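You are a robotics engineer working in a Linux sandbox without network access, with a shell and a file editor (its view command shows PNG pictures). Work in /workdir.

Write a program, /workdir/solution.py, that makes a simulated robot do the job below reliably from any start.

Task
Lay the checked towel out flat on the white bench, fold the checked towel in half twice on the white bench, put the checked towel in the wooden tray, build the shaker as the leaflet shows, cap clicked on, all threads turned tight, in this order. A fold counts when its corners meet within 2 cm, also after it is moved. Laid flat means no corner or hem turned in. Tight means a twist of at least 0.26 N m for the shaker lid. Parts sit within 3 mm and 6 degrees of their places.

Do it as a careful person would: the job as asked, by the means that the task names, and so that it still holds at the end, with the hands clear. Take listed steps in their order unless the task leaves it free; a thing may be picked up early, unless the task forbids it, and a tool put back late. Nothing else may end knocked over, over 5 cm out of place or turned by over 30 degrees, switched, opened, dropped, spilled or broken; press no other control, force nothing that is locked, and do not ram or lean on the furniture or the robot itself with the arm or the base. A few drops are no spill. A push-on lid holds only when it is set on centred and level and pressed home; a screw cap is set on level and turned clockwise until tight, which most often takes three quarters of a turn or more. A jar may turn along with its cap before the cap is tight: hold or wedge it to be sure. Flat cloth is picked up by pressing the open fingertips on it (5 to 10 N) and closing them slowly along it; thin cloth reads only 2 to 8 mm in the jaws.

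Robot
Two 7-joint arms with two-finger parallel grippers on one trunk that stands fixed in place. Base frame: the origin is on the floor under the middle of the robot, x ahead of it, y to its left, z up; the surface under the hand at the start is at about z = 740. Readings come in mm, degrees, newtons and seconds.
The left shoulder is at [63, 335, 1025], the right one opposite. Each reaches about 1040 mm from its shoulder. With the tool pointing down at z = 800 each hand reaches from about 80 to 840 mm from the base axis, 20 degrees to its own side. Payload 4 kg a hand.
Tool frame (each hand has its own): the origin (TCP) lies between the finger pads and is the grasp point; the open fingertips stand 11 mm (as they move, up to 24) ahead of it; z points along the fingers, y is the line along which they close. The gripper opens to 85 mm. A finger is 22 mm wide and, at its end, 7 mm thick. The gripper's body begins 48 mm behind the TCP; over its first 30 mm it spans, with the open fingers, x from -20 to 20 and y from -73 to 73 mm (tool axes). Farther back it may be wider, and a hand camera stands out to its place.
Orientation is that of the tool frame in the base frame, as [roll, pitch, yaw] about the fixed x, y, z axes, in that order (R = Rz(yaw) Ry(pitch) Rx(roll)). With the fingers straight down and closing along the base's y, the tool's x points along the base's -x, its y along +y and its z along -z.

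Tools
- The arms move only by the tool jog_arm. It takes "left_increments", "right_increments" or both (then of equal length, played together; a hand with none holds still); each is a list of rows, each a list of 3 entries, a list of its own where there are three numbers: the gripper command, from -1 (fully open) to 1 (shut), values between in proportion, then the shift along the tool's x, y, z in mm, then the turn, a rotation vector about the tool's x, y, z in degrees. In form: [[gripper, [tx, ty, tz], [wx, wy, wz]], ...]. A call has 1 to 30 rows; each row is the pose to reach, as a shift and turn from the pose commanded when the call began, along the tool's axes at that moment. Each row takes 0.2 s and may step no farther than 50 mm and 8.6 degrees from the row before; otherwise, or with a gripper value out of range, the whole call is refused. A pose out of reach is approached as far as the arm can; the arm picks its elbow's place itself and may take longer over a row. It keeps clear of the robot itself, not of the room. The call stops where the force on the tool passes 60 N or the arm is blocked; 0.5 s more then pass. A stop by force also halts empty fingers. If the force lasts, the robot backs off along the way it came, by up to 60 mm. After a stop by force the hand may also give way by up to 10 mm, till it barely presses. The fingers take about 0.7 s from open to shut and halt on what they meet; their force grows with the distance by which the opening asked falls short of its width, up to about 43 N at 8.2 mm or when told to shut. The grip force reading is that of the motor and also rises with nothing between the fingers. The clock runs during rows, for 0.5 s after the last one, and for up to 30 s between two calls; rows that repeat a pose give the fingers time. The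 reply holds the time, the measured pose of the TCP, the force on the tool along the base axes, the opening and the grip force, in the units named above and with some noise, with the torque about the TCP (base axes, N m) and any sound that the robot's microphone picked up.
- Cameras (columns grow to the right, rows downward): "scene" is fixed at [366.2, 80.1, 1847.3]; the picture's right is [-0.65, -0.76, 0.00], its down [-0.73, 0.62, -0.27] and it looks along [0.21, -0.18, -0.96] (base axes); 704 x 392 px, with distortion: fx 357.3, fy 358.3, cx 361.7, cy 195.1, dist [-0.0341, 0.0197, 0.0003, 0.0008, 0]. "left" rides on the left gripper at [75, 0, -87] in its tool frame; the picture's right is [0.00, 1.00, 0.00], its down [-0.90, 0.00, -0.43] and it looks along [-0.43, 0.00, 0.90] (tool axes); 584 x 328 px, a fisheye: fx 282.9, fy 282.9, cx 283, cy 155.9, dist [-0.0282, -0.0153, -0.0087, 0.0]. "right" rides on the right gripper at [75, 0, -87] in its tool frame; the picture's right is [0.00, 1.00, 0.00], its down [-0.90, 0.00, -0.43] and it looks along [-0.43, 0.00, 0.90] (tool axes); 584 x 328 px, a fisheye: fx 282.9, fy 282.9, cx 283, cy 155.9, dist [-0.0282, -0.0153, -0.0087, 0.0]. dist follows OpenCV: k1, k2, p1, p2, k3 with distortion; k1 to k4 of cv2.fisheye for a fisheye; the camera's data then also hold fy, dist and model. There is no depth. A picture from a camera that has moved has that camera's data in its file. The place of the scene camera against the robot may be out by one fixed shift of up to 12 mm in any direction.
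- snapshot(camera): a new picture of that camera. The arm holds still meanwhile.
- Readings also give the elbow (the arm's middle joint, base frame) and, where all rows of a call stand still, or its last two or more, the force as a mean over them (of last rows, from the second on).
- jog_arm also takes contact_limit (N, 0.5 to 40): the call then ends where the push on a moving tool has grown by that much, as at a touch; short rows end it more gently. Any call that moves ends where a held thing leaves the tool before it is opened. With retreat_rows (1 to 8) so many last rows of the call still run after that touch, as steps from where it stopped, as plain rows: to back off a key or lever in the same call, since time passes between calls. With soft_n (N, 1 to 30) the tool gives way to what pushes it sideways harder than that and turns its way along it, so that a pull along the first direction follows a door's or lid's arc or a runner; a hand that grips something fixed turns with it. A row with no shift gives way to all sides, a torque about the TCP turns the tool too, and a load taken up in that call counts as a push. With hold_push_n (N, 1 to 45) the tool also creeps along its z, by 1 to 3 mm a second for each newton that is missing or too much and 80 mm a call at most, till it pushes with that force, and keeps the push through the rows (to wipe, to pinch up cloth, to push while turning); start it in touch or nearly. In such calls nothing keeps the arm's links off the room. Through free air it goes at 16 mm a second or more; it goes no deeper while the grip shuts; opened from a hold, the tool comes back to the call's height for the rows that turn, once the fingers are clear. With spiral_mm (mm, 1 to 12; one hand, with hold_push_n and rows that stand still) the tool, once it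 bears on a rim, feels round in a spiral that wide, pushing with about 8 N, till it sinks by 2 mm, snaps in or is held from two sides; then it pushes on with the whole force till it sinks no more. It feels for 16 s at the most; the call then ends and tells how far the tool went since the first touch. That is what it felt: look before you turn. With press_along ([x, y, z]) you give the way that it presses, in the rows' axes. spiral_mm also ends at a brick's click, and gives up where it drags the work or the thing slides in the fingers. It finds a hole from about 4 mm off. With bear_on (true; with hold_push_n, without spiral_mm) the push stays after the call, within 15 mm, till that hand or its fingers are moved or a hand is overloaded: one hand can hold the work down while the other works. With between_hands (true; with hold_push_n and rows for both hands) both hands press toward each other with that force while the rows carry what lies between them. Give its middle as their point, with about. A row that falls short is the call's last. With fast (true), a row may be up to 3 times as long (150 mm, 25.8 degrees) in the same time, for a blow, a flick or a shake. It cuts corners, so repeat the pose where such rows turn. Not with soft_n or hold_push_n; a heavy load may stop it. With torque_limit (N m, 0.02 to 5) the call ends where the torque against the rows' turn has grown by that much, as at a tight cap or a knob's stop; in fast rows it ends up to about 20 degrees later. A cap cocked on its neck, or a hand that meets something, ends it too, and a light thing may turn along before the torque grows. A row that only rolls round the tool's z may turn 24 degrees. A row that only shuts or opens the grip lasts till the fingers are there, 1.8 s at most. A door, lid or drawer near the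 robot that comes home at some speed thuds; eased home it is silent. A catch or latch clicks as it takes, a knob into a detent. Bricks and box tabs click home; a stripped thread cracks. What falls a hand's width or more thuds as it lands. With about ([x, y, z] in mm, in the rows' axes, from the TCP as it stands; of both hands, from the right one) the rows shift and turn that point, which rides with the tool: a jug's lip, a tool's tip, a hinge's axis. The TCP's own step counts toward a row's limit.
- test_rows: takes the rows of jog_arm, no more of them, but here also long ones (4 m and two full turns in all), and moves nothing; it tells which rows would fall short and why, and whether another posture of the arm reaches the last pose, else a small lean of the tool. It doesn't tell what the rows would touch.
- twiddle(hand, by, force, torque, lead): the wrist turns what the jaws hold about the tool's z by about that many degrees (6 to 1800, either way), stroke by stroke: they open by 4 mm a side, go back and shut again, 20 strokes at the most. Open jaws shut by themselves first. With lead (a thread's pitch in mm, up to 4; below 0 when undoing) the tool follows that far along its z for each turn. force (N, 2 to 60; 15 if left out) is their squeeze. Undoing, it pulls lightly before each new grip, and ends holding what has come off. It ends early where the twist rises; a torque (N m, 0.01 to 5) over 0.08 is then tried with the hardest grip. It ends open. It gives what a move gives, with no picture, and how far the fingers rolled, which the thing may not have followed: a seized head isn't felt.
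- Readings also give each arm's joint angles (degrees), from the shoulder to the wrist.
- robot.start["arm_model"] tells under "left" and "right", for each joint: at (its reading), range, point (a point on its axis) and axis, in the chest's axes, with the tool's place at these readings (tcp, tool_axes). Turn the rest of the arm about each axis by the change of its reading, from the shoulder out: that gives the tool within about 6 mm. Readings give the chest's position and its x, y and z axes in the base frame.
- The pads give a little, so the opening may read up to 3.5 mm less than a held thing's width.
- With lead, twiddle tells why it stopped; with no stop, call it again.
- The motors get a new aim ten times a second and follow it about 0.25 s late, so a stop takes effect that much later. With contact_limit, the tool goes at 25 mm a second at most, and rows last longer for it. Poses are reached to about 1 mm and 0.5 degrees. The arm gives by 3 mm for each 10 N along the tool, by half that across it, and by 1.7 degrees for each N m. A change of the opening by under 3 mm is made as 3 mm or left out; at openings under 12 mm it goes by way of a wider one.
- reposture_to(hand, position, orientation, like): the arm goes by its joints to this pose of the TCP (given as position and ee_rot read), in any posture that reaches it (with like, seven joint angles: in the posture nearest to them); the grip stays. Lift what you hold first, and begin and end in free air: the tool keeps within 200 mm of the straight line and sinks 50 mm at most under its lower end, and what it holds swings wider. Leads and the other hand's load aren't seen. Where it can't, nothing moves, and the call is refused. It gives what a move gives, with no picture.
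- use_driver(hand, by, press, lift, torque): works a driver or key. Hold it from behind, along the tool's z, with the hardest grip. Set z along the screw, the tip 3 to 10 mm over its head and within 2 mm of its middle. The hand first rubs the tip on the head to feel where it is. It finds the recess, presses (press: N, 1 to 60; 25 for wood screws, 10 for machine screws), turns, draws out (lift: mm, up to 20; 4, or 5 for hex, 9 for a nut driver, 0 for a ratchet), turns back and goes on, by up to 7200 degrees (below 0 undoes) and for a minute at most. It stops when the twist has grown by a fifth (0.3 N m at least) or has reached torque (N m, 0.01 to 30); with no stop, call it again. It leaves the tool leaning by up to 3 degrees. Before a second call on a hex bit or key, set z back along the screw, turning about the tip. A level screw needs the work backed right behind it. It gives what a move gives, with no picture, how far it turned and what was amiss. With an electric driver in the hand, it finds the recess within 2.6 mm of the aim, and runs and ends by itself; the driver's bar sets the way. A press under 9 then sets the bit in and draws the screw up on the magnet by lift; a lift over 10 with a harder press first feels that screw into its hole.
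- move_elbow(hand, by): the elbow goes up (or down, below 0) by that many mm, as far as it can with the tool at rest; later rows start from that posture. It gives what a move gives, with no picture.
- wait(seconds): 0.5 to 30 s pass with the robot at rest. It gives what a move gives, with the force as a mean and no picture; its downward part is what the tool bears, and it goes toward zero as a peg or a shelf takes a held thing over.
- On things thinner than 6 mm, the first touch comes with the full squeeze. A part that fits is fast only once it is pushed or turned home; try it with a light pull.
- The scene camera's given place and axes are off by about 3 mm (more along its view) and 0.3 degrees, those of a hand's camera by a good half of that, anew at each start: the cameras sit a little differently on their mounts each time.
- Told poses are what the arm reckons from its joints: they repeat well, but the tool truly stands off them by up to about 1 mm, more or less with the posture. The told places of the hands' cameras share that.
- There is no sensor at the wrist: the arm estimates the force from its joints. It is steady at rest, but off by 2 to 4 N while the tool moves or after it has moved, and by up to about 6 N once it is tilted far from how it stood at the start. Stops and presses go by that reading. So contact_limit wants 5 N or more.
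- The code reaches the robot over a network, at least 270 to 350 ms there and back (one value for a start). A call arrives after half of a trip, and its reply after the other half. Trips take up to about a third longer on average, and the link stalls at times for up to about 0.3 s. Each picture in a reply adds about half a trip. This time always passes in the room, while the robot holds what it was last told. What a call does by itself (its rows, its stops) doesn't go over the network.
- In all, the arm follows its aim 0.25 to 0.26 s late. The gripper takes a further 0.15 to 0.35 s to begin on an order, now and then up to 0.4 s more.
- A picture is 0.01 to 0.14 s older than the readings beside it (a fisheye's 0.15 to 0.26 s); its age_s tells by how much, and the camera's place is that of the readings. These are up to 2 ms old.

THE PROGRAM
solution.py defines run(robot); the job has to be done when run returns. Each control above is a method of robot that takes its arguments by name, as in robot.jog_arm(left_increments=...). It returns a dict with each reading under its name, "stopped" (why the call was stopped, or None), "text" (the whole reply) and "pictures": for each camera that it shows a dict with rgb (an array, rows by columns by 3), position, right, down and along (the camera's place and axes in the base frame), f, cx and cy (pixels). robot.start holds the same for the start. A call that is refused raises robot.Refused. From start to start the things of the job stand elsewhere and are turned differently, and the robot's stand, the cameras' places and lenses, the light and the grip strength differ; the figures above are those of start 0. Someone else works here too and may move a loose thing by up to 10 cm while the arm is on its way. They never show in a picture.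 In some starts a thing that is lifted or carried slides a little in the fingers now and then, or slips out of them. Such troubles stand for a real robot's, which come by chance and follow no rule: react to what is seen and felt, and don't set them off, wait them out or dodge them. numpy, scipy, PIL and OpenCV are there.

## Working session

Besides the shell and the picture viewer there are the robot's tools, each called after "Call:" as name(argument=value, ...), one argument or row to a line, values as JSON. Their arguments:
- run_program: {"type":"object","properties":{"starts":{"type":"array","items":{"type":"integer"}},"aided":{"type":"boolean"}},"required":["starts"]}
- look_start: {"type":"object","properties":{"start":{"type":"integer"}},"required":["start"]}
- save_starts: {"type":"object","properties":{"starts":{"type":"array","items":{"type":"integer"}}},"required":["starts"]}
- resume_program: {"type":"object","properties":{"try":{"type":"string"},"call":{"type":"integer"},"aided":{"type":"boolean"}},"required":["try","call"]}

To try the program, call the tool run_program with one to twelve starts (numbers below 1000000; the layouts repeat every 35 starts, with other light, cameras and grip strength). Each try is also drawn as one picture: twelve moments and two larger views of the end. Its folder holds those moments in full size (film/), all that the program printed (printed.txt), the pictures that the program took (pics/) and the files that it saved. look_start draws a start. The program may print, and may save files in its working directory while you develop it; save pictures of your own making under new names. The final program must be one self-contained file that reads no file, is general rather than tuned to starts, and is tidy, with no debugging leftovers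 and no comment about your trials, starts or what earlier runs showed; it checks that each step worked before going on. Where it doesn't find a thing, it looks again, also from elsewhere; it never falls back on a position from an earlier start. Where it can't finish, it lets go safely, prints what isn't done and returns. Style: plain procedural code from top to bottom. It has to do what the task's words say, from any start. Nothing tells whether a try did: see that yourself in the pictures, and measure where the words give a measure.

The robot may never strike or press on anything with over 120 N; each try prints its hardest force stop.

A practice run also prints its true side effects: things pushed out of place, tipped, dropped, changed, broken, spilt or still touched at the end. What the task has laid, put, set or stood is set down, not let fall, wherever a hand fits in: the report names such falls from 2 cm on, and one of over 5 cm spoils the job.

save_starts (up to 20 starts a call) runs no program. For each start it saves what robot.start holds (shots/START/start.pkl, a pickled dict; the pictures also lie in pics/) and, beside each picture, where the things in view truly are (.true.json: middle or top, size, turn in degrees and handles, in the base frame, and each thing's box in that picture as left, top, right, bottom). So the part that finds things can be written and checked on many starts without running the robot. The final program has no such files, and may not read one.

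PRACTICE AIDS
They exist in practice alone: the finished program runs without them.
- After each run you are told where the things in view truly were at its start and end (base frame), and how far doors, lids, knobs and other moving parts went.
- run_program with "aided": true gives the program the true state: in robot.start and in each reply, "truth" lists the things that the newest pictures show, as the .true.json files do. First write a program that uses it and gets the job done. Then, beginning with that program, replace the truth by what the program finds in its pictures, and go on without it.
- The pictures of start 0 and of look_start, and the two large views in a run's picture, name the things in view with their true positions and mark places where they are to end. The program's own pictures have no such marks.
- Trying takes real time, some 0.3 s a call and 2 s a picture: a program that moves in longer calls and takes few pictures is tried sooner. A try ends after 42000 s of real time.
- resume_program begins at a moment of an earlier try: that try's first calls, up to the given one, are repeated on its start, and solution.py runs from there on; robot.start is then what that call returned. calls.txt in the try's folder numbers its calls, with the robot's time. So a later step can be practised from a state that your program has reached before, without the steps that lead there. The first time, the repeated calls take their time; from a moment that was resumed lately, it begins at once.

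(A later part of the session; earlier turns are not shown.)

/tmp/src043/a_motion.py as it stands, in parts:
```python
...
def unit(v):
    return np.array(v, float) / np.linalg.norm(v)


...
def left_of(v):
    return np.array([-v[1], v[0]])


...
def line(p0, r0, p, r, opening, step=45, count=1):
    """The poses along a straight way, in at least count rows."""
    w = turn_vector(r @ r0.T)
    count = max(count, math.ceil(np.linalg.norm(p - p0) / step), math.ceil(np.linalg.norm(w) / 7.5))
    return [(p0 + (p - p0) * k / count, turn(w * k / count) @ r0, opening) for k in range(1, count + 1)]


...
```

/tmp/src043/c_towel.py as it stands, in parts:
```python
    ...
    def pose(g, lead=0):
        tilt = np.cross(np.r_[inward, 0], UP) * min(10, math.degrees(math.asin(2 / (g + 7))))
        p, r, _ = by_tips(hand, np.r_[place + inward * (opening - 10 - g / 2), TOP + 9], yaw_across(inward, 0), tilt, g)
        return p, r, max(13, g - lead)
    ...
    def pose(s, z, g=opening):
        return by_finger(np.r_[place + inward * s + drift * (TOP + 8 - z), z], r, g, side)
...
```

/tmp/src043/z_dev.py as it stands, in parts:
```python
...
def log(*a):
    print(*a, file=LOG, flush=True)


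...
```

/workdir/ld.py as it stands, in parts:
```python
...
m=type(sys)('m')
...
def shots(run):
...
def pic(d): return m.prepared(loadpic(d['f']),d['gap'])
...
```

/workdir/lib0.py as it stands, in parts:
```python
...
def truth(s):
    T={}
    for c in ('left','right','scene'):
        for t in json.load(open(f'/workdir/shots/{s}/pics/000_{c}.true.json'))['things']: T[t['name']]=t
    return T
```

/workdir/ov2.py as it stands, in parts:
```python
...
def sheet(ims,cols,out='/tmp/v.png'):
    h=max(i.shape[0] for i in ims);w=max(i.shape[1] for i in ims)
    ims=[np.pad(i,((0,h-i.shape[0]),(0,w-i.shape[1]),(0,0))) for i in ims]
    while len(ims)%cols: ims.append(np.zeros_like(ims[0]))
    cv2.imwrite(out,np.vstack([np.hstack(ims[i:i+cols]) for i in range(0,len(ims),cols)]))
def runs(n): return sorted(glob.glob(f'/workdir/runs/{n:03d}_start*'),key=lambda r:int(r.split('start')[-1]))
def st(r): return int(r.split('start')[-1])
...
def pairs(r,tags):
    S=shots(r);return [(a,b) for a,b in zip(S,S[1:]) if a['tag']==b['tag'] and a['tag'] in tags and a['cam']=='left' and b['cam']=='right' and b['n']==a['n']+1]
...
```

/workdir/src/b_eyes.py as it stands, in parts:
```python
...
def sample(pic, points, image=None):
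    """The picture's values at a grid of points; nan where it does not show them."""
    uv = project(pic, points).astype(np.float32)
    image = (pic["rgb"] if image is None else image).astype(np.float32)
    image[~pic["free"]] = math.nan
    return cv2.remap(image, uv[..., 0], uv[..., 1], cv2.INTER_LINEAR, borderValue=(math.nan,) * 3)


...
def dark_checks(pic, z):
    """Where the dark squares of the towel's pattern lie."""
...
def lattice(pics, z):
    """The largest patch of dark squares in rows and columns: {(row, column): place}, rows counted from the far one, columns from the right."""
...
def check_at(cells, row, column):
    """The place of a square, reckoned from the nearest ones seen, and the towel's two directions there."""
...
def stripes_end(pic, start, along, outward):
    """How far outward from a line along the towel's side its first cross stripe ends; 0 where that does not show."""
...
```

View /tmp/v.png

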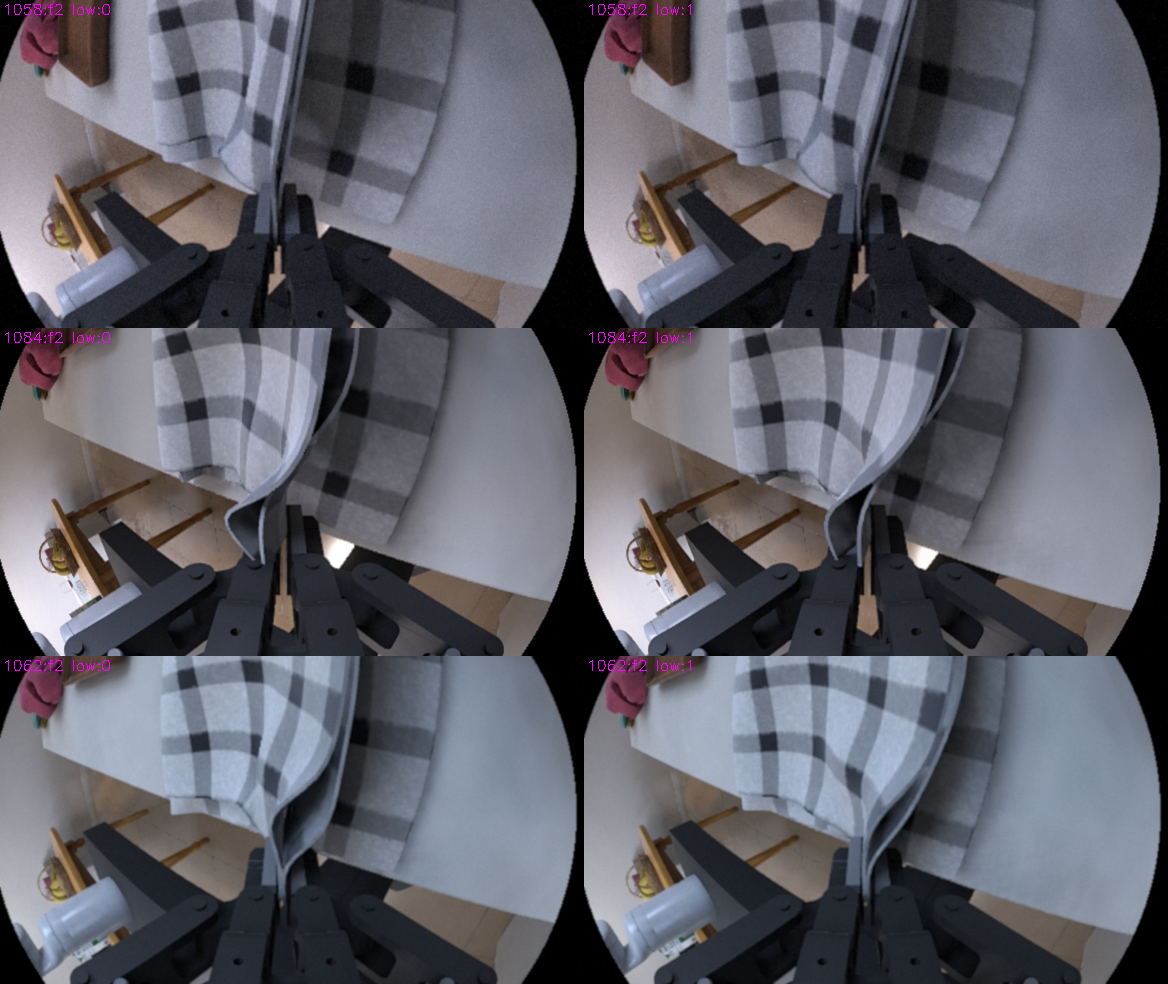

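```bash
cd /workdir; cat > /tmp/n2.py <<'E'
import sys;sys.path.insert(0,'/workdir')
from ov2 import *
import pickle
out=[]
for n in (39,40,41,43):
  for r in runs(n):
    S=shots(r);L=open(r+'/log.txt').read()
    g=lambda t:[d for d in S if d['tag']==t]
    if not g('f2 open') or not g('f2 laid'): continue
    o=g('f2 open')[0]['T'];d=g('f2 laid')[0];p=pic(d)
    tip=np.array(p['position'])
    dots=np.array(m.dark_checks(p,753)).reshape(-1,2)
    top=(o[0]+o[3])[:2]/2
    rel=dots-top
    k=(rel[:,1]>62)&(rel[:,1]<150)&(rel[:,0]>0)&(rel[:,0]<100)
    print(n,st(r),d['cam'],len(g('f2 low')),sorted([(int(round(b)),int(round(a))) for a,b in rel[k]],key=lambda v:(-(v[0]>105),v[1])))
E
python3 /tmp/n2.py
```

```text
39 17 left 0 [(113, 47), (107, 85), (67, 46), (66, 83)]
39 1018 left 0 [(95, 46), (101, 84)]
39 1024 left 0 [(120, 50), (121, 91), (68, 52), (67, 88)]
39 1025 left 0 [(110, 46), (112, 85), (72, 17), (64, 82)]
39 1026 left 0 [(110, 54), (112, 91), (71, 53), (69, 88)]
39 1028 left 0 [(117, 46), (129, 86), (68, 48), (68, 84)]
39 1031 left 0 [(113, 86), (105, 48), (68, 90)]
39 1033 left 0 [(118, 57), (135, 99), (66, 61), (70, 95)]
39 1035 left 0 [(75, 15), (88, 85)]
39 1044 left 0 [(116, 45), (120, 85), (71, 47), (70, 84)]
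39 1045 left 0 [(129, 44), (145, 85), (80, 89)]
40 1015 left 0 [(120, 41), (66, 51), (67, 87)]
40 1016 left 0 [(106, 52), (109, 89), (63, 35)]
40 1022 left 0 [(110, 89), (104, 51)]
40 1029 left 0 [(87, 59), (92, 95)]
40 1030 left 0 [(95, 55), (97, 92)]
40 1036 left 0 [(73, 48), (80, 86)]
40 1037 left 0 [(116, 52), (120, 94), (65, 90)]
40 1038 left 0 [(109, 47), (114, 84), (85, 27), (77, 87)]
40 1040 left 0 [(70, 56), (79, 93)]
40 1042 left 0 [(88, 45), (89, 83)]
40 1043 left 0 [(85, 53), (90, 91)]
40 1047 left 0 [(94, 51), (102, 89)]
41 0 left 2 [(118, 22), (116, 59), (121, 100), (66, 60)]
41 1 left 2 [(114, 40), (115, 78), (72, 42), (71, 79)]
41 2 left 2 [(108, 56), (110, 93), (67, 55), (67, 90)]
41 9 left 2 [(109, 19), (108, 54), (114, 93), (63, 53)]
41 14 left 2 [(101, 63)]
41 17 left 2 [(114, 46), (112, 84), (69, 46), (69, 82)]
41 20 left 2 [(111, 52), (111, 90), (63, 52), (62, 88)]
41 21 left 2 [(113, 46), (118, 84), (70, 46), (71, 83)]
41 23 left 2 [(115, 49), (119, 87), (74, 50), (74, 86)]
41 27 left 2 [(108, 52), (112, 89), (68, 52)]
41 28 left 2 [(115, 56), (118, 92), (76, 55), (77, 91)]
41 32 left 2 [(123, 45), (129, 86), (71, 48), (72, 84)]
43 1052 left 2 [(113, 56), (116, 95), (70, 55), (69, 91)]
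43 1054 left 2 [(114, 52), (64, 54)]
43 1055 left 2 [(110, 49), (115, 88), (66, 50), (65, 85)]
43 1056 left 2 [(64, 61), (104, 63)]
43 1058 left 2 [(90, 25), (93, 62)]
43 1062 left 2 [(107, 52), (110, 89), (67, 52), (64, 86)]
43 1074 left 2 [(107, 88), (105, 50)]
43 1076 left 2 [(114, 55), (121, 94), (68, 55)]
43 1077 left 2 [(110, 50), (120, 90), (62, 54)]
43 1081 left 2 [(111, 53), (112, 91), (66, 52), (64, 87)]
43 1083 left 2 [(107, 62), (102, 24), (62, 63)]
43 1084 left 2 [(113, 42), (123, 82), (68, 45)]
```

```bash
cd /workdir; cat > /tmp/n3.py <<'E'
import sys,re,glob,ast,numpy as np
from scipy.spatial.transform import Rotation as R
sys.path.insert(0,'/workdir')
from lib0 import truth
rows=[]
for d in sorted(glob.glob('/workdir/runs/0[34]*')):
    n=int(d.split('/')[-1][:3])
    if n<int(sys.argv[1]): continue
    L=open(d+'/log.txt').read().split('\n')
    try: e=[l for l in L if '>> scene' in l][0]
    except: continue
    edge=truth(int(d.split('start')[-1])%35)['white bench']['top'][0]-350
    T={};P={};pose={};ov=[]
    for l in L:
        k=re.match(r'\d+ t \S+ (\w) (\[.*?\]) (\[.*?\]) F (\[.*?\])',l)
        if k: pose[k[1]]=[np.array(ast.literal_eval(v),float) for v in k.groups()[1:]]
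        k=re.match(r'\s+TW (.*?) (\d+) (\[\[.*\]\])',l)
        if k and 'f2 open' not in T: T[k[1]]=np.array(ast.literal_eval(k[3]),float);P[k[1]]=dict(pose)
        if '>> overhang' in l and 'f2 open' not in T: ov.append(l.split()[-1])
    if 'f2 open' not in T or 'rod' not in T: continue
    def rel(t,i):
        p=P[t]['l'];r=R.from_euler('xyz',p[1],degrees=True).as_matrix();return r.T@(T[t][i]-p[0])-[0,0,24]
    f=lambda v:' '.join(f'{a:4.0f}' for a in v)
    tp=P['c shut']['l'];tp=tp[0]+24*R.from_euler('xyz',tp[1],degrees=True).as_matrix()[:,2]
    rows.append((rel('f2 laid',0)[0]+rel('f2 laid',3)[0],d.split('/')[-1].replace('_start',' ').ljust(9)+' f1 A '+f(T['f1'][0]-[edge,tp[1],740])+' D '+f(T['f1'][3]-[edge,tp[1],740])+' tipx'+f([tp[0]-edge])+' | '+' | '.join(t[:5]+' '+f(rel(t,0)[[0,2]])+' ,'+f(rel(t,3)[[0,2]]) for t in ('c shut','rod','f2 top','f2 laid'))+' '+','.join(ov)))
for r in sorted(rows): print(r[1])
E
python3 /tmp/n3.py 39
```

```text
040 1042  f1 A  -18   40  -10 D  -21   32   -4 tipx -15 | c shu    0  -36 ,  -3  -38 | rod    0  -37 ,  -2  -38 | f2 to   -0  -37 ,  -2  -38 | f2 la    0  -37 ,  -2  -37 2.4
040 1022  f1 A  -23   36   -5 D  -20   29   -2 tipx -15 | c shu   -1  -36 ,   1  -38 | rod   -1  -36 ,   0  -37 | f2 to   -1  -36 ,   1  -37 | f2 la   -2  -37 ,   0  -36 2.5
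043 1081  f1 A  -21   40   -8 D  -20   32   -5 tipx -16 | c shu   -0  -38 ,  -1  -35 | rod   -0  -38 ,  -2  -34 | f2 to    0  -38 ,  -1  -34 | f2 la   -0  -38 ,  -1  -33 2.9
039 1026  f1 A  -21   40   -5 D  -19   34   -2 tipx -13 | c shu    0  -38 ,   0  -40 | rod    0  -38 ,  -1  -40 | f2 to    1  -39 ,  -0  -40 | f2 la   -0  -40 ,  -1  -40 2.3
041 20    f1 A  -19   39  -11 D  -21   30   -4 tipx -16 | c shu    1  -33 ,  -0  -35 | rod    1  -32 ,  -0  -34 | f2 to    1  -33 ,   0  -34 | f2 la    0  -35 ,  -1  -33 2.8
039 1033  f1 A  -19   36  -11 D  -22   26   -5 tipx -17 | c shu    1  -34 ,  -1  -32 | rod    1  -33 ,  -1  -30 | f2 to    1  -34 ,  -1  -31 | f2 la    1  -35 ,  -1  -31 3.1
043 1058  f1 A  -19   38  -10 D  -19   28   -6 tipx -15 | c shu    1  -35 ,  -1  -33 | rod    1  -34 ,  -0  -32 | f2 to    1  -36 ,  -0  -33 | f2 la    0  -36 ,   0  -32 3.7
040 1043  f1 A  -22   32  -10 D  -20   26   -7 tipx -18 | c shu    1  -36 ,   1  -38 | rod    0  -36 ,   1  -37 | f2 to   -0  -37 ,   1  -38 | f2 la   -0  -36 ,   1  -37 2.5
041 21    f1 A  -24   39   -9 D  -22   30   -6 tipx -18 | c shu   -1  -35 ,   0  -39 | rod   -1  -36 ,   0  -39 | f2 to   -1  -36 ,   0  -38 | f2 la   -1  -36 ,   1  -37 2.4
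043 1052  f1 A  -21   40   -6 D  -19   31   -2 tipx -13 | c shu   -1  -38 ,  -0  -39 | rod   -2  -38 ,  -1  -38 | f2 to   -2  -38 ,   0  -38 | f2 la   -0  -38 ,   1  -39 2.3
040 1037  f1 A  -23   40   -6 D  -21   35   -3 tipx -16 | c shu    0  -39 ,   1  -41 | rod   -1  -38 ,   1  -40 | f2 to    0  -39 ,   1  -40 | f2 la    0  -40 ,   1  -40 2.5
041 17    f1 A  -23   43   -7 D  -20   34   -4 tipx -17 | c shu    1  -40 ,   1  -39 | rod    1  -39 ,   1  -39 | f2 to    1  -40 ,   1  -40 | f2 la    1  -41 ,   1  -39 2.4
039 1045  f1 A  -19   40  -12 D  -21   32   -5 tipx -17 | c shu    3  -39 ,   0  -40 | rod    2  -39 ,  -0  -40 | f2 to    2  -39 ,   1  -40 | f2 la    2  -39 ,   0  -38 2.4
040 1029  f1 A  -19   38  -14 D  -20   27  -10 tipx -17 | c shu    1  -35 ,   1  -32 | rod    1  -35 ,   2  -32 | f2 to    2  -36 ,   2  -33 | f2 la    1  -37 ,   1  -31 2.9
040 1030  f1 A  -20   33   -3 D  -18   26   -1 tipx -14 | c shu    1  -34 ,   2  -35 | rod   -0  -34 ,   1  -35 | f2 to    0  -35 ,   2  -35 | f2 la    1  -36 ,   2  -34 2.5
041 32    f1 A  -22   40   -8 D  -21   32   -5 tipx -17 | c shu    1  -38 ,   2  -40 | rod    1  -38 ,   2  -40 | f2 to    1  -38 ,   2  -39 | f2 la    1  -39 ,   3  -39 2.5
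043 1076  f1 A  -19   40   -4 D  -19   30   -2 tipx -13 | c shu    2  -40 ,   0  -39 | rod    1  -39 ,  -1  -38 | f2 to    2  -39 ,   1  -37 | f2 la    3  -40 ,   1  -37 2.8
041 23    f1 A  -22   40   -6 D  -21   31   -4 tipx -17 | c shu    2  -39 ,   1  -40 | rod    2  -39 ,   1  -40 | f2 to    2  -40 ,   0  -40 | f2 la    2  -41 ,   1  -39 2.4
043 1074  f1 A  -17   37  -11 D  -19   28   -6 tipx -15 | c shu    1  -36 ,   3  -35 | rod    1  -36 ,   2  -34 | f2 to    2  -37 ,   3  -35 | f2 la    2  -37 ,   3  -34 3.0
040 1016  f1 A  -19   38   -9 D  -21   30   -3 tipx -16 | c shu    3  -35 ,   2  -39 | rod    3  -36 ,   3  -39 | f2 to    2  -35 ,   2  -38 | f2 la    2  -36 ,   2  -38 2.3
043 1083  f1 A  -20   40   -5 D  -18   32   -2 tipx -14 | c shu    2  -38 ,   1  -40 | rod    2  -38 ,   2  -40 | f2 to    2  -39 ,   2  -40 | f2 la    3  -38 ,   2  -39 2.4
041 2     f1 A  -22   41   -3 D  -21   31   -1 tipx -14 | c shu    3  -40 ,  -1  -39 | rod    4  -40 ,  -0  -39 | f2 to    3  -42 ,  -1  -40 | f2 la    4  -41 ,   2  -38 2.9
043 1056  f1 A  -22   39   -6 D  -21   30   -4 tipx -17 | c shu    6  -40 ,   2  -39 | rod    5  -40 ,   2  -39 | f2 to    5  -41 ,   2  -39 | f2 la    5  -42 ,   2  -39 2.9
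039 1044  f1 A  -20   44   -7 D  -20   35   -4 tipx -15 | c shu    1  -42 ,   1  -41 | rod    3  -42 ,   1  -41 | f2 to    3  -42 ,   2  -40 | f2 la    4  -41 ,   3  -40 2.3
040 1047  f1 A  -17   45   -9 D  -20   34   -4 tipx -14 | c shu    7  -42 ,   0  -39 | rod    7  -43 ,   0  -39 | f2 to    6  -42 ,   0  -38 | f2 la    7  -43 ,  -0  -38 2.3
039 1028  f1 A  -20   37  -12 D  -19   28   -7 tipx -16 | c shu    2  -35 ,   3  -40 | rod    2  -35 ,   4  -39 | f2 to    2  -35 ,   4  -38 | f2 la    2  -36 ,   4  -39 2.4
039 1024  f1 A  -19   41  -10 D  -19   33   -6 tipx -16 | c shu    4  -38 ,   2  -40 | rod    4  -37 ,   2  -39 | f2 to    3  -38 ,   3  -39 | f2 la    4  -38 ,   4  -39 2.4
043 1062  f1 A  -18   40   -9 D  -20   32   -5 tipx -16 | c shu    6  -39 ,   2  -40 | rod    6  -39 ,   2  -39 | f2 to    6  -40 ,   2  -40 | f2 la    5  -40 ,   2  -39 2.5
040 1040  f1 A  -24   40   -7 D  -22   34   -4 tipx -17 | c shu    6  -40 ,   1  -41 | rod    6  -40 ,   1  -40 | f2 to    6  -41 ,   1  -40 | f2 la    6  -41 ,   2  -40 2.3
041 14    f1 A  -20   41  -13 D  -22   33   -7 tipx -19 | c shu    4  -39 ,   3  -40 | rod    5  -39 ,   3  -40 | f2 to    4  -40 ,   4  -40 | f2 la    5  -40 ,   4  -39 2.4
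043 1054  f1 A  -22   39  -10 D  -19   30   -6 tipx -16 | c shu    4  -38 ,   7  -40 | rod    3  -39 ,   7  -40 | f2 to    4  -39 ,   7  -40 | f2 la    4  -40 ,   7  -39 2.4
043 1055  f1 A  -23   41   -4 D  -20   35   -2 tipx -15 | c shu    8  -40 ,   4  -41 | rod    8  -40 ,   3  -40 | f2 to    8  -41 ,   3  -40 | f2 la    8  -41 ,   4  -40 2.8
041 27    f1 A  -20   40   -9 D  -21   30   -6 tipx -15 | c shu    7  -39 ,   4  -40 | rod    6  -39 ,   4  -39 | f2 to    6  -40 ,   4  -39 | f2 la    7  -41 ,   5  -39 2.9
041 0     f1 A  -22   38   -3 D  -22   29   -1 tipx -15 | c shu    7  -39 ,   4  -40 | rod    6  -39 ,   4  -39 | f2 to    7  -40 ,   6  -39 | f2 la    7  -40 ,   6  -38 2.3
041 1     f1 A  -20   42   -2 D  -20   30    1 tipx -14 | c shu    8  -43 ,   5  -41 | rod    8  -43 ,   5  -40 | f2 to    8  -43 ,   5  -40 | f2 la    8  -44 ,   5  -40 2.4
039 17    f1 A  -22   44   -8 D  -19   36   -4 tipx -17 | c shu    9  -41 ,   6  -40 | rod    9  -40 ,   6  -40 | f2 to    9  -42 ,   6  -40 | f2 la    9  -42 ,   6  -39 2.7
041 28    f1 A  -18   39   -9 D  -19   32   -5 tipx -15 | c shu    7  -39 ,   3  -39 | rod    7  -40 ,   5  -40 | f2 to    6  -40 ,   8  -40 | f2 la    6  -39 ,   9  -38 2.4
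039 1018  f1 A  -20   45  -11 D  -21   33   -7 tipx -17 | c shu   10  -45 ,   7  -41 | rod   10  -45 ,   6  -40 | f2 to   10  -45 ,   6  -40 | f2 la   10  -45 ,   7  -38 2.4
039 1031  f1 A  -18   44   -9 D  -20   34   -6 tipx -17 | c shu   13  -43 ,   3  -43 | rod   12  -43 ,   2  -42 | f2 to   12  -43 ,   4  -42 | f2 la   13  -44 ,   5  -41 2.3
041 9     f1 A  -20   41   -6 D  -20   33   -3 tipx -15 | c shu    9  -40 ,   8  -40 | rod    9  -39 ,   8  -39 | f2 to   10  -39 ,   9  -39 | f2 la    9  -40 ,   9  -38 2.7
040 1015  f1 A  -23   43  -10 D  -20   34   -6 tipx -17 | c shu    8  -42 ,   6  -44 | rod    7  -41 ,   5  -44 | f2 to   10  -41 ,  12  -44 | f2 la   10  -40 ,  12  -43 2.4
039 1035  f1 A  -17   45  -10 D  -18   34   -5 tipx -15 | c shu   12  -48 ,   6  -47 | rod   13  -47 ,   7  -45 | f2 to   14  -47 ,   9  -46 | f2 la   14  -48 ,   8  -45 2.5
039 1025  f1 A  -17   43  -12 D  -19   31   -6 tipx -16 | c shu   18  -47 ,  10  -47 | rod   21  -44 ,  11  -47 | f2 to   17  -46 ,  15  -46 | f2 la   15  -46 ,  13  -46 2.2
040 1036  f1 A  -19   47   -1 D  -18   36    2 tipx -14 | c shu   18  -48 ,   5  -45 | rod   19  -46 ,   4  -45 | f2 to   16  -49 ,  10  -45 | f2 la   17  -49 ,  11  -44 2.7
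043 1084  f1 A  -20   41   -8 D  -19   30   -4 tipx -18 | c shu   15  -45 ,  13  -48 | rod   18  -43 ,  16  -47 | f2 to   14  -41 ,  16  -48 | f2 la   15  -45 ,  16  -48 2.5
040 1038  f1 A  -21   45   -4 D  -19   37   -2 tipx -14 | c shu   14  -46 ,  13  -54 | rod   19  -45 ,  17  -53 | f2 to   17  -47 ,  19  -52 | f2 la   15  -46 ,  17  -52 2.4
043 1077  f1 A  -19   44   -6 D  -17   33   -3 tipx -14 | c shu   16  -47 ,  11  -50 | rod   19  -45 ,  15  -49 | f2 to   15  -44 ,  18  -49 | f2 la   16  -44 ,  16  -49 2.4
```

```bash
cd /workdir; python3 /tmp/n3.py 39 | awk '{print $1,$2}' > /tmp/order.txt; cat > /tmp/n4.py <<'E'
import sys;sys.path.insert(0,'/workdir')
from ov2 import *
ims=[]
for l in open('/tmp/order.txt'):
    n,s=l.split();r=f'/workdir/runs/{n}_start{s}'
    d=[d for d in shots(r) if d['tag']==sys.argv[1] and d['cam']=='left'][0]
    p=pic(d);im=np.uint8(np.clip(p['rgb']*220,0,255))[120:300,213:353,::-1].copy()
    cv2.putText(im,n[1:]+' '+s,(2,174),0,.4,(255,0,255),1);ims.append(im)
sheet(ims,10)
E
python3 /tmp/n4.py "f2 top"
```

```text
(no output)
```

View /tmp/v.png

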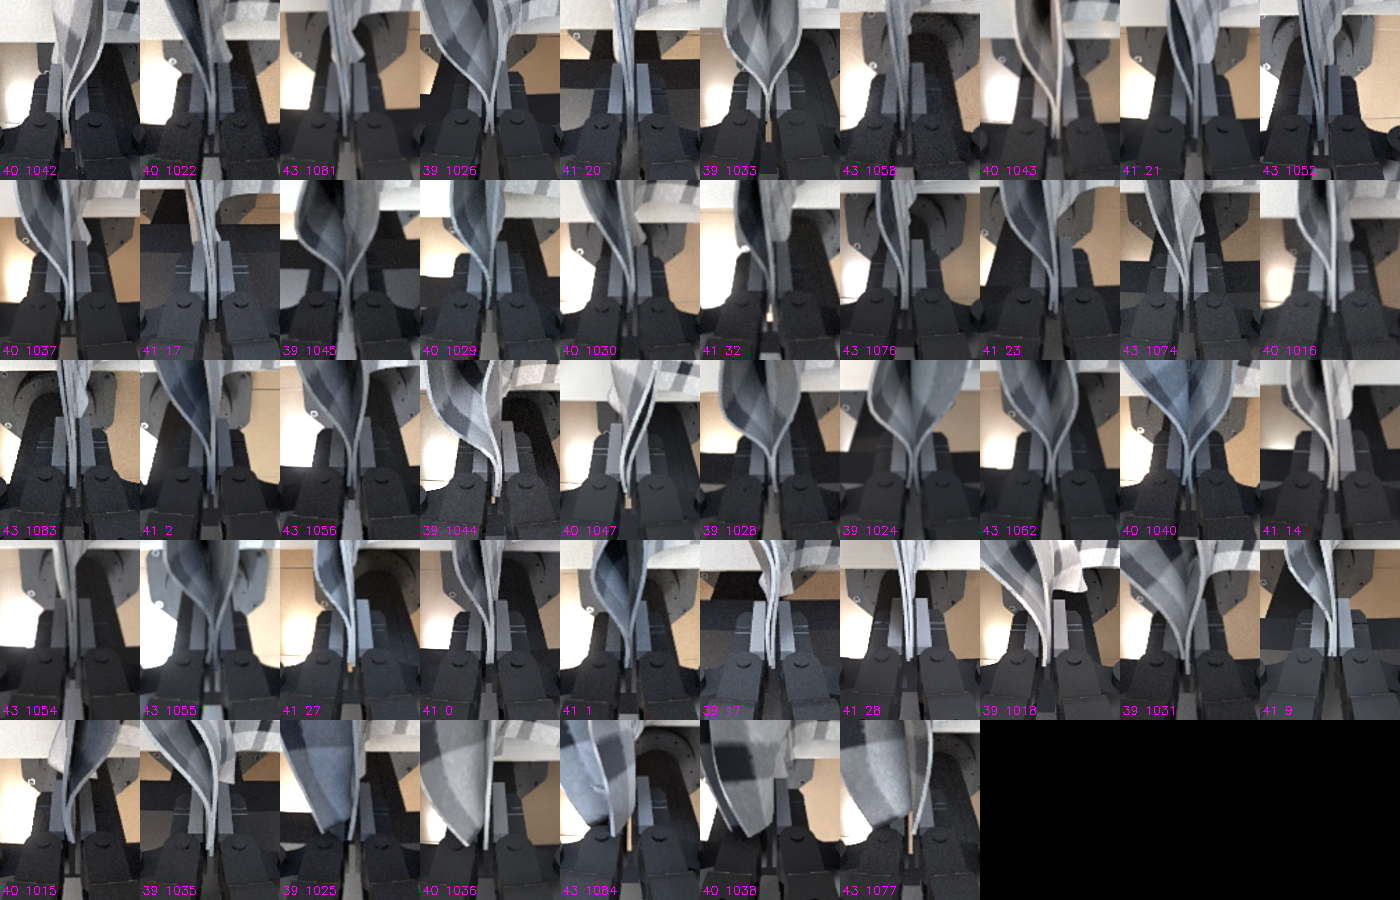

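```bash
cd /workdir; cat > /tmp/n5.py <<'E'
import sys;sys.path.insert(0,'/workdir')
from ov2 import *
import pickle
data=[]
for n in (39,40,41,43):
  for r in runs(n):
    S=shots(r);L=open(r+'/log.txt').read()
    cs=np.array(re.findall(r'>> corners \[\s*(\S+)\s+(\S+)\] \[\s*(\S+)\s+(\S+)\]',L),float)
    if not [d for d in S if d['tag']=='f2 open']: continue
    edge=float(re.search(r'>> scene \[.*?\] (\S+)',L)[1])
    for k,d in enumerate([d for d in S if d['tag'] in('f2 low','f2 laid')]):
        c=cs[-3+k] if n>40 else cs[-1]
        data.append(dict(n=n,s=st(r),k=k,tag=d['tag'],pic=pic(d),near=c[:2],far=c[2:],edge=edge,T=d['T']))
pickle.dump(data,open('/tmp/low.pkl','wb'))
ims=[];np.set_printoptions(linewidth=200)
for d in data:
    near=d['near'];along=m.unit(d['far']-near);start=near+along*max(-2,d['edge']-6-near[0]);out=-m.left_of(along)
    est=near[1]+1.5-m.stripes_end(d['pic'],start,along,out)
    tr=d['T'][1:3,1]
    d['err']=est-tr.mean()
    if abs(d['err'])>3.5:
        print(d['n'],d['s'],d['k'],'prior',near[1],'est',est,'true',tr)
        pts=np.array([[np.r_[start+along*k+out*s,743] for s in np.arange(-45,30,.5)] for k in np.arange(100,-15,-.5)])
        im=np.ascontiguousarray(np.uint8(np.clip(np.nan_to_num(m.sample(d['pic'],pts))*260,0,255))[...,::-1])
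        for y,c in((est,(255,0,0)),(tr[0],(0,0,255)),(tr[1],(0,255,0))):
            x=int((near[1]-y+45)*2);cv2.line(im,(x,215),(x,229),c,1)
        cv2.putText(im,f"{d['n']} {d['s']} {d['k']}",(2,12),0,.4,(255,0,255),1);ims.append(im)
e=np.array([d['err'] for d in data]);print(len(e),e.mean(),e.std())
sheet(ims[:36],9)
E
python3 /tmp/n5.py
```

```text
39 1018 0 prior -123.0 est -128.5 true [-129 -139]
39 1031 0 prior -162.0 est -169.5 true [-176 -184]
39 1033 0 prior -67.0 est -56.5 true [-62 -66]
39 1045 0 prior -121.0 est -114.5 true [-126 -129]
40 1015 0 prior -116.0 est -109.5 true [-116 -121]
40 1016 0 prior -126.0 est -123.5 true [-130 -130]
40 1022 0 prior -129.0 est -122.5 true [-133 -134]
40 1029 0 prior -112.0 est -103.5 true [-113 -115]
40 1030 0 prior -180.0 est -172.5 true [-178 -181]
40 1036 0 prior -156.0 est -152.5 true [-153 -162]
40 1042 0 prior -70.0 est -72.5 true [-82 -87]
40 1043 0 prior -177.0 est -173.5 true [-179 -180]
41 0 2 prior -102.0 est -94.5 true [-101 -101]
41 1 0 prior -133.0 est -132.5 true [-123 -131]
41 1 1 prior -133.0 est -132.5 true [-124 -132]
41 14 0 prior -130.0 est -117.5 true [-112 -113]
41 14 2 prior -115.0 est -113.5 true [-118 -118]
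41 17 0 prior -224.0 est -223.5 true [-215 -221]
41 17 1 prior -223.0 est -223.5 true [-215 -222]
41 17 2 prior -224.0 est -223.5 true [-215 -222]
41 21 0 prior -188.0 est -188.5 true [-182 -185]
41 21 1 prior -189.0 est -187.5 true [-182 -184]
41 21 2 prior -187.0 est -184.5 true [-179 -181]
41 28 0 prior -198.0 est -196.5 true [-156 -159]
41 28 1 prior -196.0 est -194.5 true [-156 -160]
41 28 2 prior -195.0 est -193.5 true [-156 -159]
43 1055 0 prior -179.0 est -178.5 true [-170 -172]
43 1055 1 prior -179.0 est -177.5 true [-170 -172]
43 1055 2 prior -177.0 est -174.5 true [-168 -170]
43 1058 0 prior -112.0 est -108.5 true [-111 -116]
43 1058 1 prior -108.0 est -101.5 true [-110 -116]
43 1058 2 prior -102.0 est -96.5 true [-110 -116]
43 1062 1 prior -121.0 est -115.5 true [-119 -122]
43 1062 2 prior -115.0 est -111.5 true [-117 -120]
43 1074 1 prior -171.0 est -162.5 true [-156 -161]
43 1076 2 prior -162.0 est -158.5 true [-161 -164]
43 1077 1 prior -55.0 est -49.5 true [-55 -57]
43 1077 2 prior -49.0 est -42.5 true [-53 -56]
43 1084 2 prior -54.0 est -49.5 true [-53 -58]
95 0.010526315789473684 8.274876035760428
```

View /tmp/v.png

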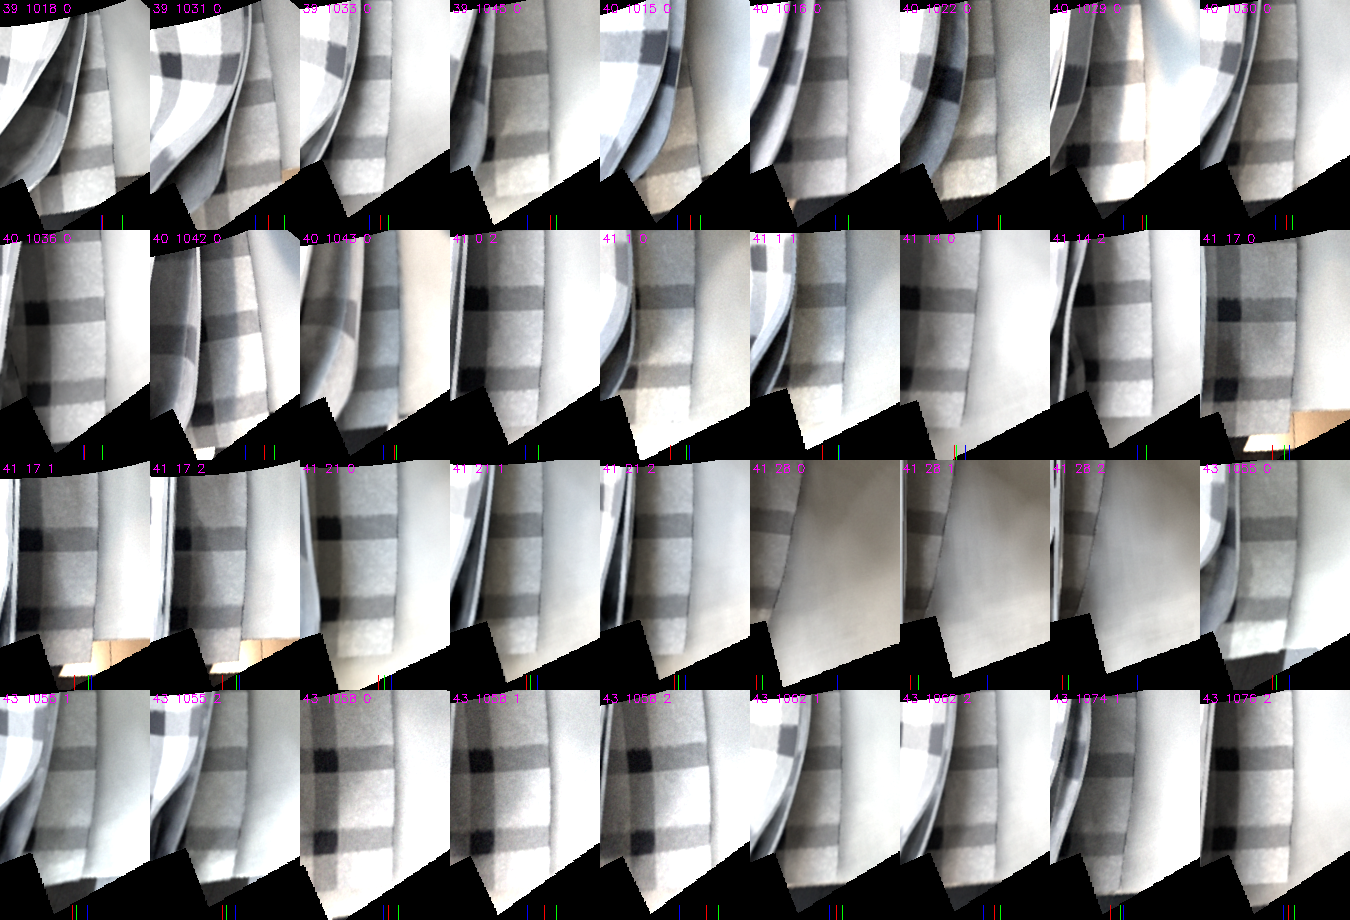

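```bash
cd /workdir; cat > /tmp/n6.py <<'E'
import sys;sys.path.insert(0,'/workdir')
from ov2 import *
import pickle
data=[d for d in pickle.load(open('/tmp/low.pkl','rb')) if (d['n'],d['s'])!=(41,28)]
TOP=740
def se(pic,start,along,outward,frac=0.5,floor=0.07,bl=(3,5),span=60):
    offsets=np.arange(-20,24.0)
    points=np.array([[np.r_[start+along*k+outward*s,TOP+3] for s in offsets] for k in np.arange(0,span,1.5)])
    grey=cv2.blur(np.log(m.sample(pic,points).mean(-1)+0.05),bl)
    dips=np.nan_to_num(np.minimum(grey[:-14],grey[14:])-grey[7:-7]).max(0)
    # largest drop
    before=np.array([dips[max(0,i-5):i].min() for i in range(3,len(dips)-2)]);after=np.array([dips[i+2:].max() for i in range(3,len(dips)-2)])
    i=(before-after).argmax()
    if (before-after)[i]<floor: return None
    return offsets[i+3]+0.5
def edge(pic,start,along,outward,span=50):
    offsets=np.arange(-20,24.0,0.5);ks=np.arange(0,span,1.5);best=[]
    for slope in np.arange(-.2,.21,.04):
        points=np.array([[np.r_[start+along*k+outward*(s+slope*k),TOP+3] for s in offsets] for k in ks])
        grey=np.log(m.sample(pic,points).mean(-1)+0.05)
        ridge=np.minimum(grey[:,:-8],grey[:,8:])-grey[:,4:-4]
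        step=grey[:,8:]-grey[:,:-8]
        sc=np.nanmean(np.clip(ridge,-.1,.1)+0.3*np.clip(step,-.2,.2),0);sc=np.nan_to_num(sc)
        best.append((sc.max(),offsets[4+sc.argmax()],slope))
    return max(best)[1]
def ev(name,f):
    e=[];bad=[]
    for d in data:
        near=d['near'];along=m.unit(d['far']-near);start=near+along*max(-2,d['edge']-6-near[0]);out=-m.left_of(along)
        v=f(d['pic'],start,along,out)
        if v is None: bad.append((d['n'],d['s'],d['k'],None));continue
        err=near[1]-v-d['T'][1:3,1].mean();e.append((err,d['n'],d['s'],d['k']))
    a=np.array([x[0] for x in e]);med=np.median(a)
    print(name,len(a),'med',round(med,1),'sd',round(a.std(),2),[(x[1:],round(x[0]-med)) for x in e if abs(x[0]-med)>5],bad)
ev('old',m.stripes_end)
ev('drop',se)
ev('drop bl13',lambda *a:se(*a,bl=(1,3)))
ev('drop 80',lambda *a:se(*a,span=80))
ev('edge',edge)
ev('edge 70',lambda *a:edge(*a,span=70))
E
python3 /tmp/n6.py
```

```text
old 92 med -1.2 sd 4.91 [((39, 1018, 0), 5), ((39, 1031, 0), 10), ((39, 1033, 0), 7), ((39, 1045, 0), 13), ((40, 1015, 0), 9), ((40, 1016, 0), 6), ((40, 1022, 0), 11), ((40, 1029, 0), 10), ((40, 1030, 0), 7), ((40, 1042, 0), 12), ((40, 1043, 0), 6), ((41, 0, 2), 6), ((41, 1, 0), -6), ((41, 14, 0), -5), ((41, 17, 0), -6), ((41, 17, 1), -5), ((41, 17, 2), -5), ((41, 21, 0), -5), ((43, 1055, 0), -8), ((43, 1055, 1), -7), ((43, 1055, 2), -6), ((43, 1058, 1), 11), ((43, 1058, 2), 16), ((43, 1062, 2), 7), ((43, 1077, 1), 6), ((43, 1077, 2), 12), ((43, 1084, 2), 6)] []
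drop 92 med -1.5 sd 7.48 [((39, 17, 0), 14), ((39, 1024, 0), 14), ((39, 1026, 0), 16), ((39, 1031, 0), 24), ((39, 1033, 0), 7), ((39, 1044, 0), 10), ((39, 1045, 0), 12), ((40, 1015, 0), 20), ((40, 1016, 0), 6), ((40, 1022, 0), 22), ((40, 1029, 0), 12), ((40, 1030, 0), 6), ((40, 1040, 0), 28), ((40, 1042, 0), 28), ((40, 1043, 0), 6), ((41, 0, 2), 8), ((41, 1, 0), -6), ((41, 14, 0), -6), ((41, 17, 0), -6), ((41, 17, 1), -6), ((41, 17, 2), -6), ((41, 20, 2), 8), ((41, 21, 0), -6), ((43, 1055, 0), -7), ((43, 1055, 1), -7), ((43, 1058, 1), 11), ((43, 1058, 2), 18), ((43, 1062, 2), 6), ((43, 1077, 1), 6), ((43, 1077, 2), 12), ((43, 1084, 2), 6)] []
drop bl13 76 med -0.5 sd 7.58 [((39, 17, 0), 14), ((39, 1024, 0), 12), ((39, 1026, 0), 15), ((39, 1031, 0), 22), ((39, 1045, 0), 10), ((40, 1015, 0), 20), ((40, 1022, 0), 8), ((40, 1029, 0), 8), ((40, 1030, 0), 6), ((40, 1040, 0), 26), ((40, 1042, 0), 28), ((41, 1, 0), -6), ((41, 14, 0), -8), ((41, 17, 0), -7), ((41, 17, 1), -6), ((41, 21, 0), -6), ((41, 21, 1), -6), ((43, 1055, 0), -9), ((43, 1055, 1), -9), ((43, 1058, 1), 9), ((43, 1058, 2), 16), ((43, 1074, 1), -6), ((43, 1077, 2), 10)] [(41, 0, 1, None), (41, 0, 2, None), (41, 1, 1, None), (41, 1, 2, None), (41, 2, 1, None), (41, 2, 2, None), (41, 14, 2, None), (41, 17, 2, None), (41, 20, 1, None), (41, 20, 2, None), (41, 21, 2, None), (41, 23, 2, None), (41, 32, 2, None), (43, 1052, 2, None), (43, 1055, 2, None), (43, 1083, 2, None)]
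drop 80 92 med -2.0 sd 6.92 [((39, 1018, 0), 6), ((39, 1031, 0), 24), ((39, 1033, 0), 14), ((39, 1044, 0), 12), ((39, 1045, 0), 15), ((40, 1015, 0), 11), ((40, 1016, 0), 6), ((40, 1022, 0), 12), ((40, 1029, 0), 10), ((40, 1030, 0), 18), ((40, 1036, 0), 6), ((40, 1040, 0), 24), ((40, 1042, 0), 14), ((40, 1043, 0), 6), ((41, 0, 2), 8), ((41, 1, 0), -6), ((41, 14, 0), -9), ((41, 17, 0), -6), ((41, 17, 1), -6), ((41, 17, 2), -6), ((41, 20, 2), 9), ((41, 21, 0), -6), ((41, 21, 1), -6), ((41, 21, 2), -6), ((43, 1055, 0), -10), ((43, 1055, 1), -6), ((43, 1055, 2), -6), ((43, 1058, 1), 14), ((43, 1058, 2), 18), ((43, 1062, 2), 9), ((43, 1074, 1), -8), ((43, 1077, 1), 6), ((43, 1077, 2), 13), ((43, 1084, 2), 8)] []
edge 92 med -2.2 sd 2.35 [((39, 1044, 0), -7), ((40, 1047, 0), -6), ((41, 2, 2), 7)] []
edge 70 92 med -2.5 sd 3.99 [((39, 1031, 0), 30), ((39, 1044, 0), -7), ((40, 1036, 0), -8)] []
```

```bash
cd /workdir; cat > /tmp/n7.py <<'E'
import sys;sys.path.insert(0,'/workdir')
from ov2 import *
TOP=740
def edge(pic,start,along,outward,span=50,lo=-20,hi=24,w=0.3):
    offsets=np.arange(lo,hi,0.5);ks=np.arange(0,span,1.5);best=[]
    for slope in np.arange(-.2,.21,.04):
        points=np.array([[np.r_[start+along*k+outward*(s+slope*k),TOP+3] for s in offsets] for k in ks])
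        grey=np.log(m.sample(pic,points).mean(-1)+0.05)
        ridge=np.minimum(grey[:,:-8],grey[:,8:])-grey[:,4:-4]
        step=grey[:,8:]-grey[:,:-8]
        sc=np.nanmean(np.clip(ridge,-.1,.1)+w*np.clip(step,-.2,.2),0);sc=np.nan_to_num(sc)
        best.append((sc.max(),offsets[4+sc.argmax()],slope))
    return max(best)[1]
E=[];ims=[]
for n in (39,40,41,43):
  for r in runs(n):
    L=open(r+'/log.txt').read();P=pairs(r,['f1'])
    if not P: continue
    edg=float(re.search(r'>> scene \[.*?\] (\S+)',L)[1])
    pics=[pic(d) for d in P[-1]];cells=m.lattice(pics,746)
    square,away,across=m.check_at(cells,5,7);side=(square+13*across)[1]
    a=(pics[0],np.array([edg-2,side]),np.array([1.,0]),np.array([0,1.]))
    T=P[-1][0]['T'];v=[0,m.stripes_end(*a),edge(*a),edge(*a,w=1)]
    E.append([T[0,1]-side,T[3,1]-side]+v)
    pts=np.array([[np.r_[edg+k,side-s,743] for s in np.arange(-35,35,.5)] for k in np.arange(60,-30,-.5)])
    im=np.ascontiguousarray(np.uint8(np.clip(np.nan_to_num(m.sample(pics[0],pts))*230,0,255))[...,::-1])
    for y,c in((T[0,1]-side,(0,0,255)),(T[3,1]-side,(0,255,0)),(v[1],(255,0,0)),(v[2],(255,0,255))):
        x=int((35-y)*2);cv2.line(im,(x,165-10*(c[0]>0)),(x,179-10*(c[0]>0)),c,1)
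    ims.append(im)
E=np.array(E)
for k,name in enumerate(('none','stripes','edge','edge w1')):
    for t,v in (('A',E[:,0]),('D',E[:,1]),('mean',E[:,:2].mean(1))):
        e=v-E[:,2+k];print(name,t,round(e.mean(),1),round(e.std(),2),round(e.min()),round(e.max()),end=' | ')
    print()
sheet(ims,10)
E
python3 /tmp/n7.py
```

```text
none A -0.6 3.75 -10 7 | none D -9.4 3.31 -19 -4 | none mean -5.0 3.44 -14 1 | 
stripes A -1.9 1.95 -8 2 | stripes D -10.7 2.25 -17 -6 | stripes mean -6.3 1.93 -11 -3 | 
edge A 0.6 10.04 -24 17 | edge D -8.2 9.56 -32 5 | edge mean -3.8 9.77 -28 11 | 
edge w1 A -0.2 7.29 -21 13 | edge w1 D -9.0 7.24 -31 2 | edge w1 mean -4.6 7.22 -26 8 | 
```

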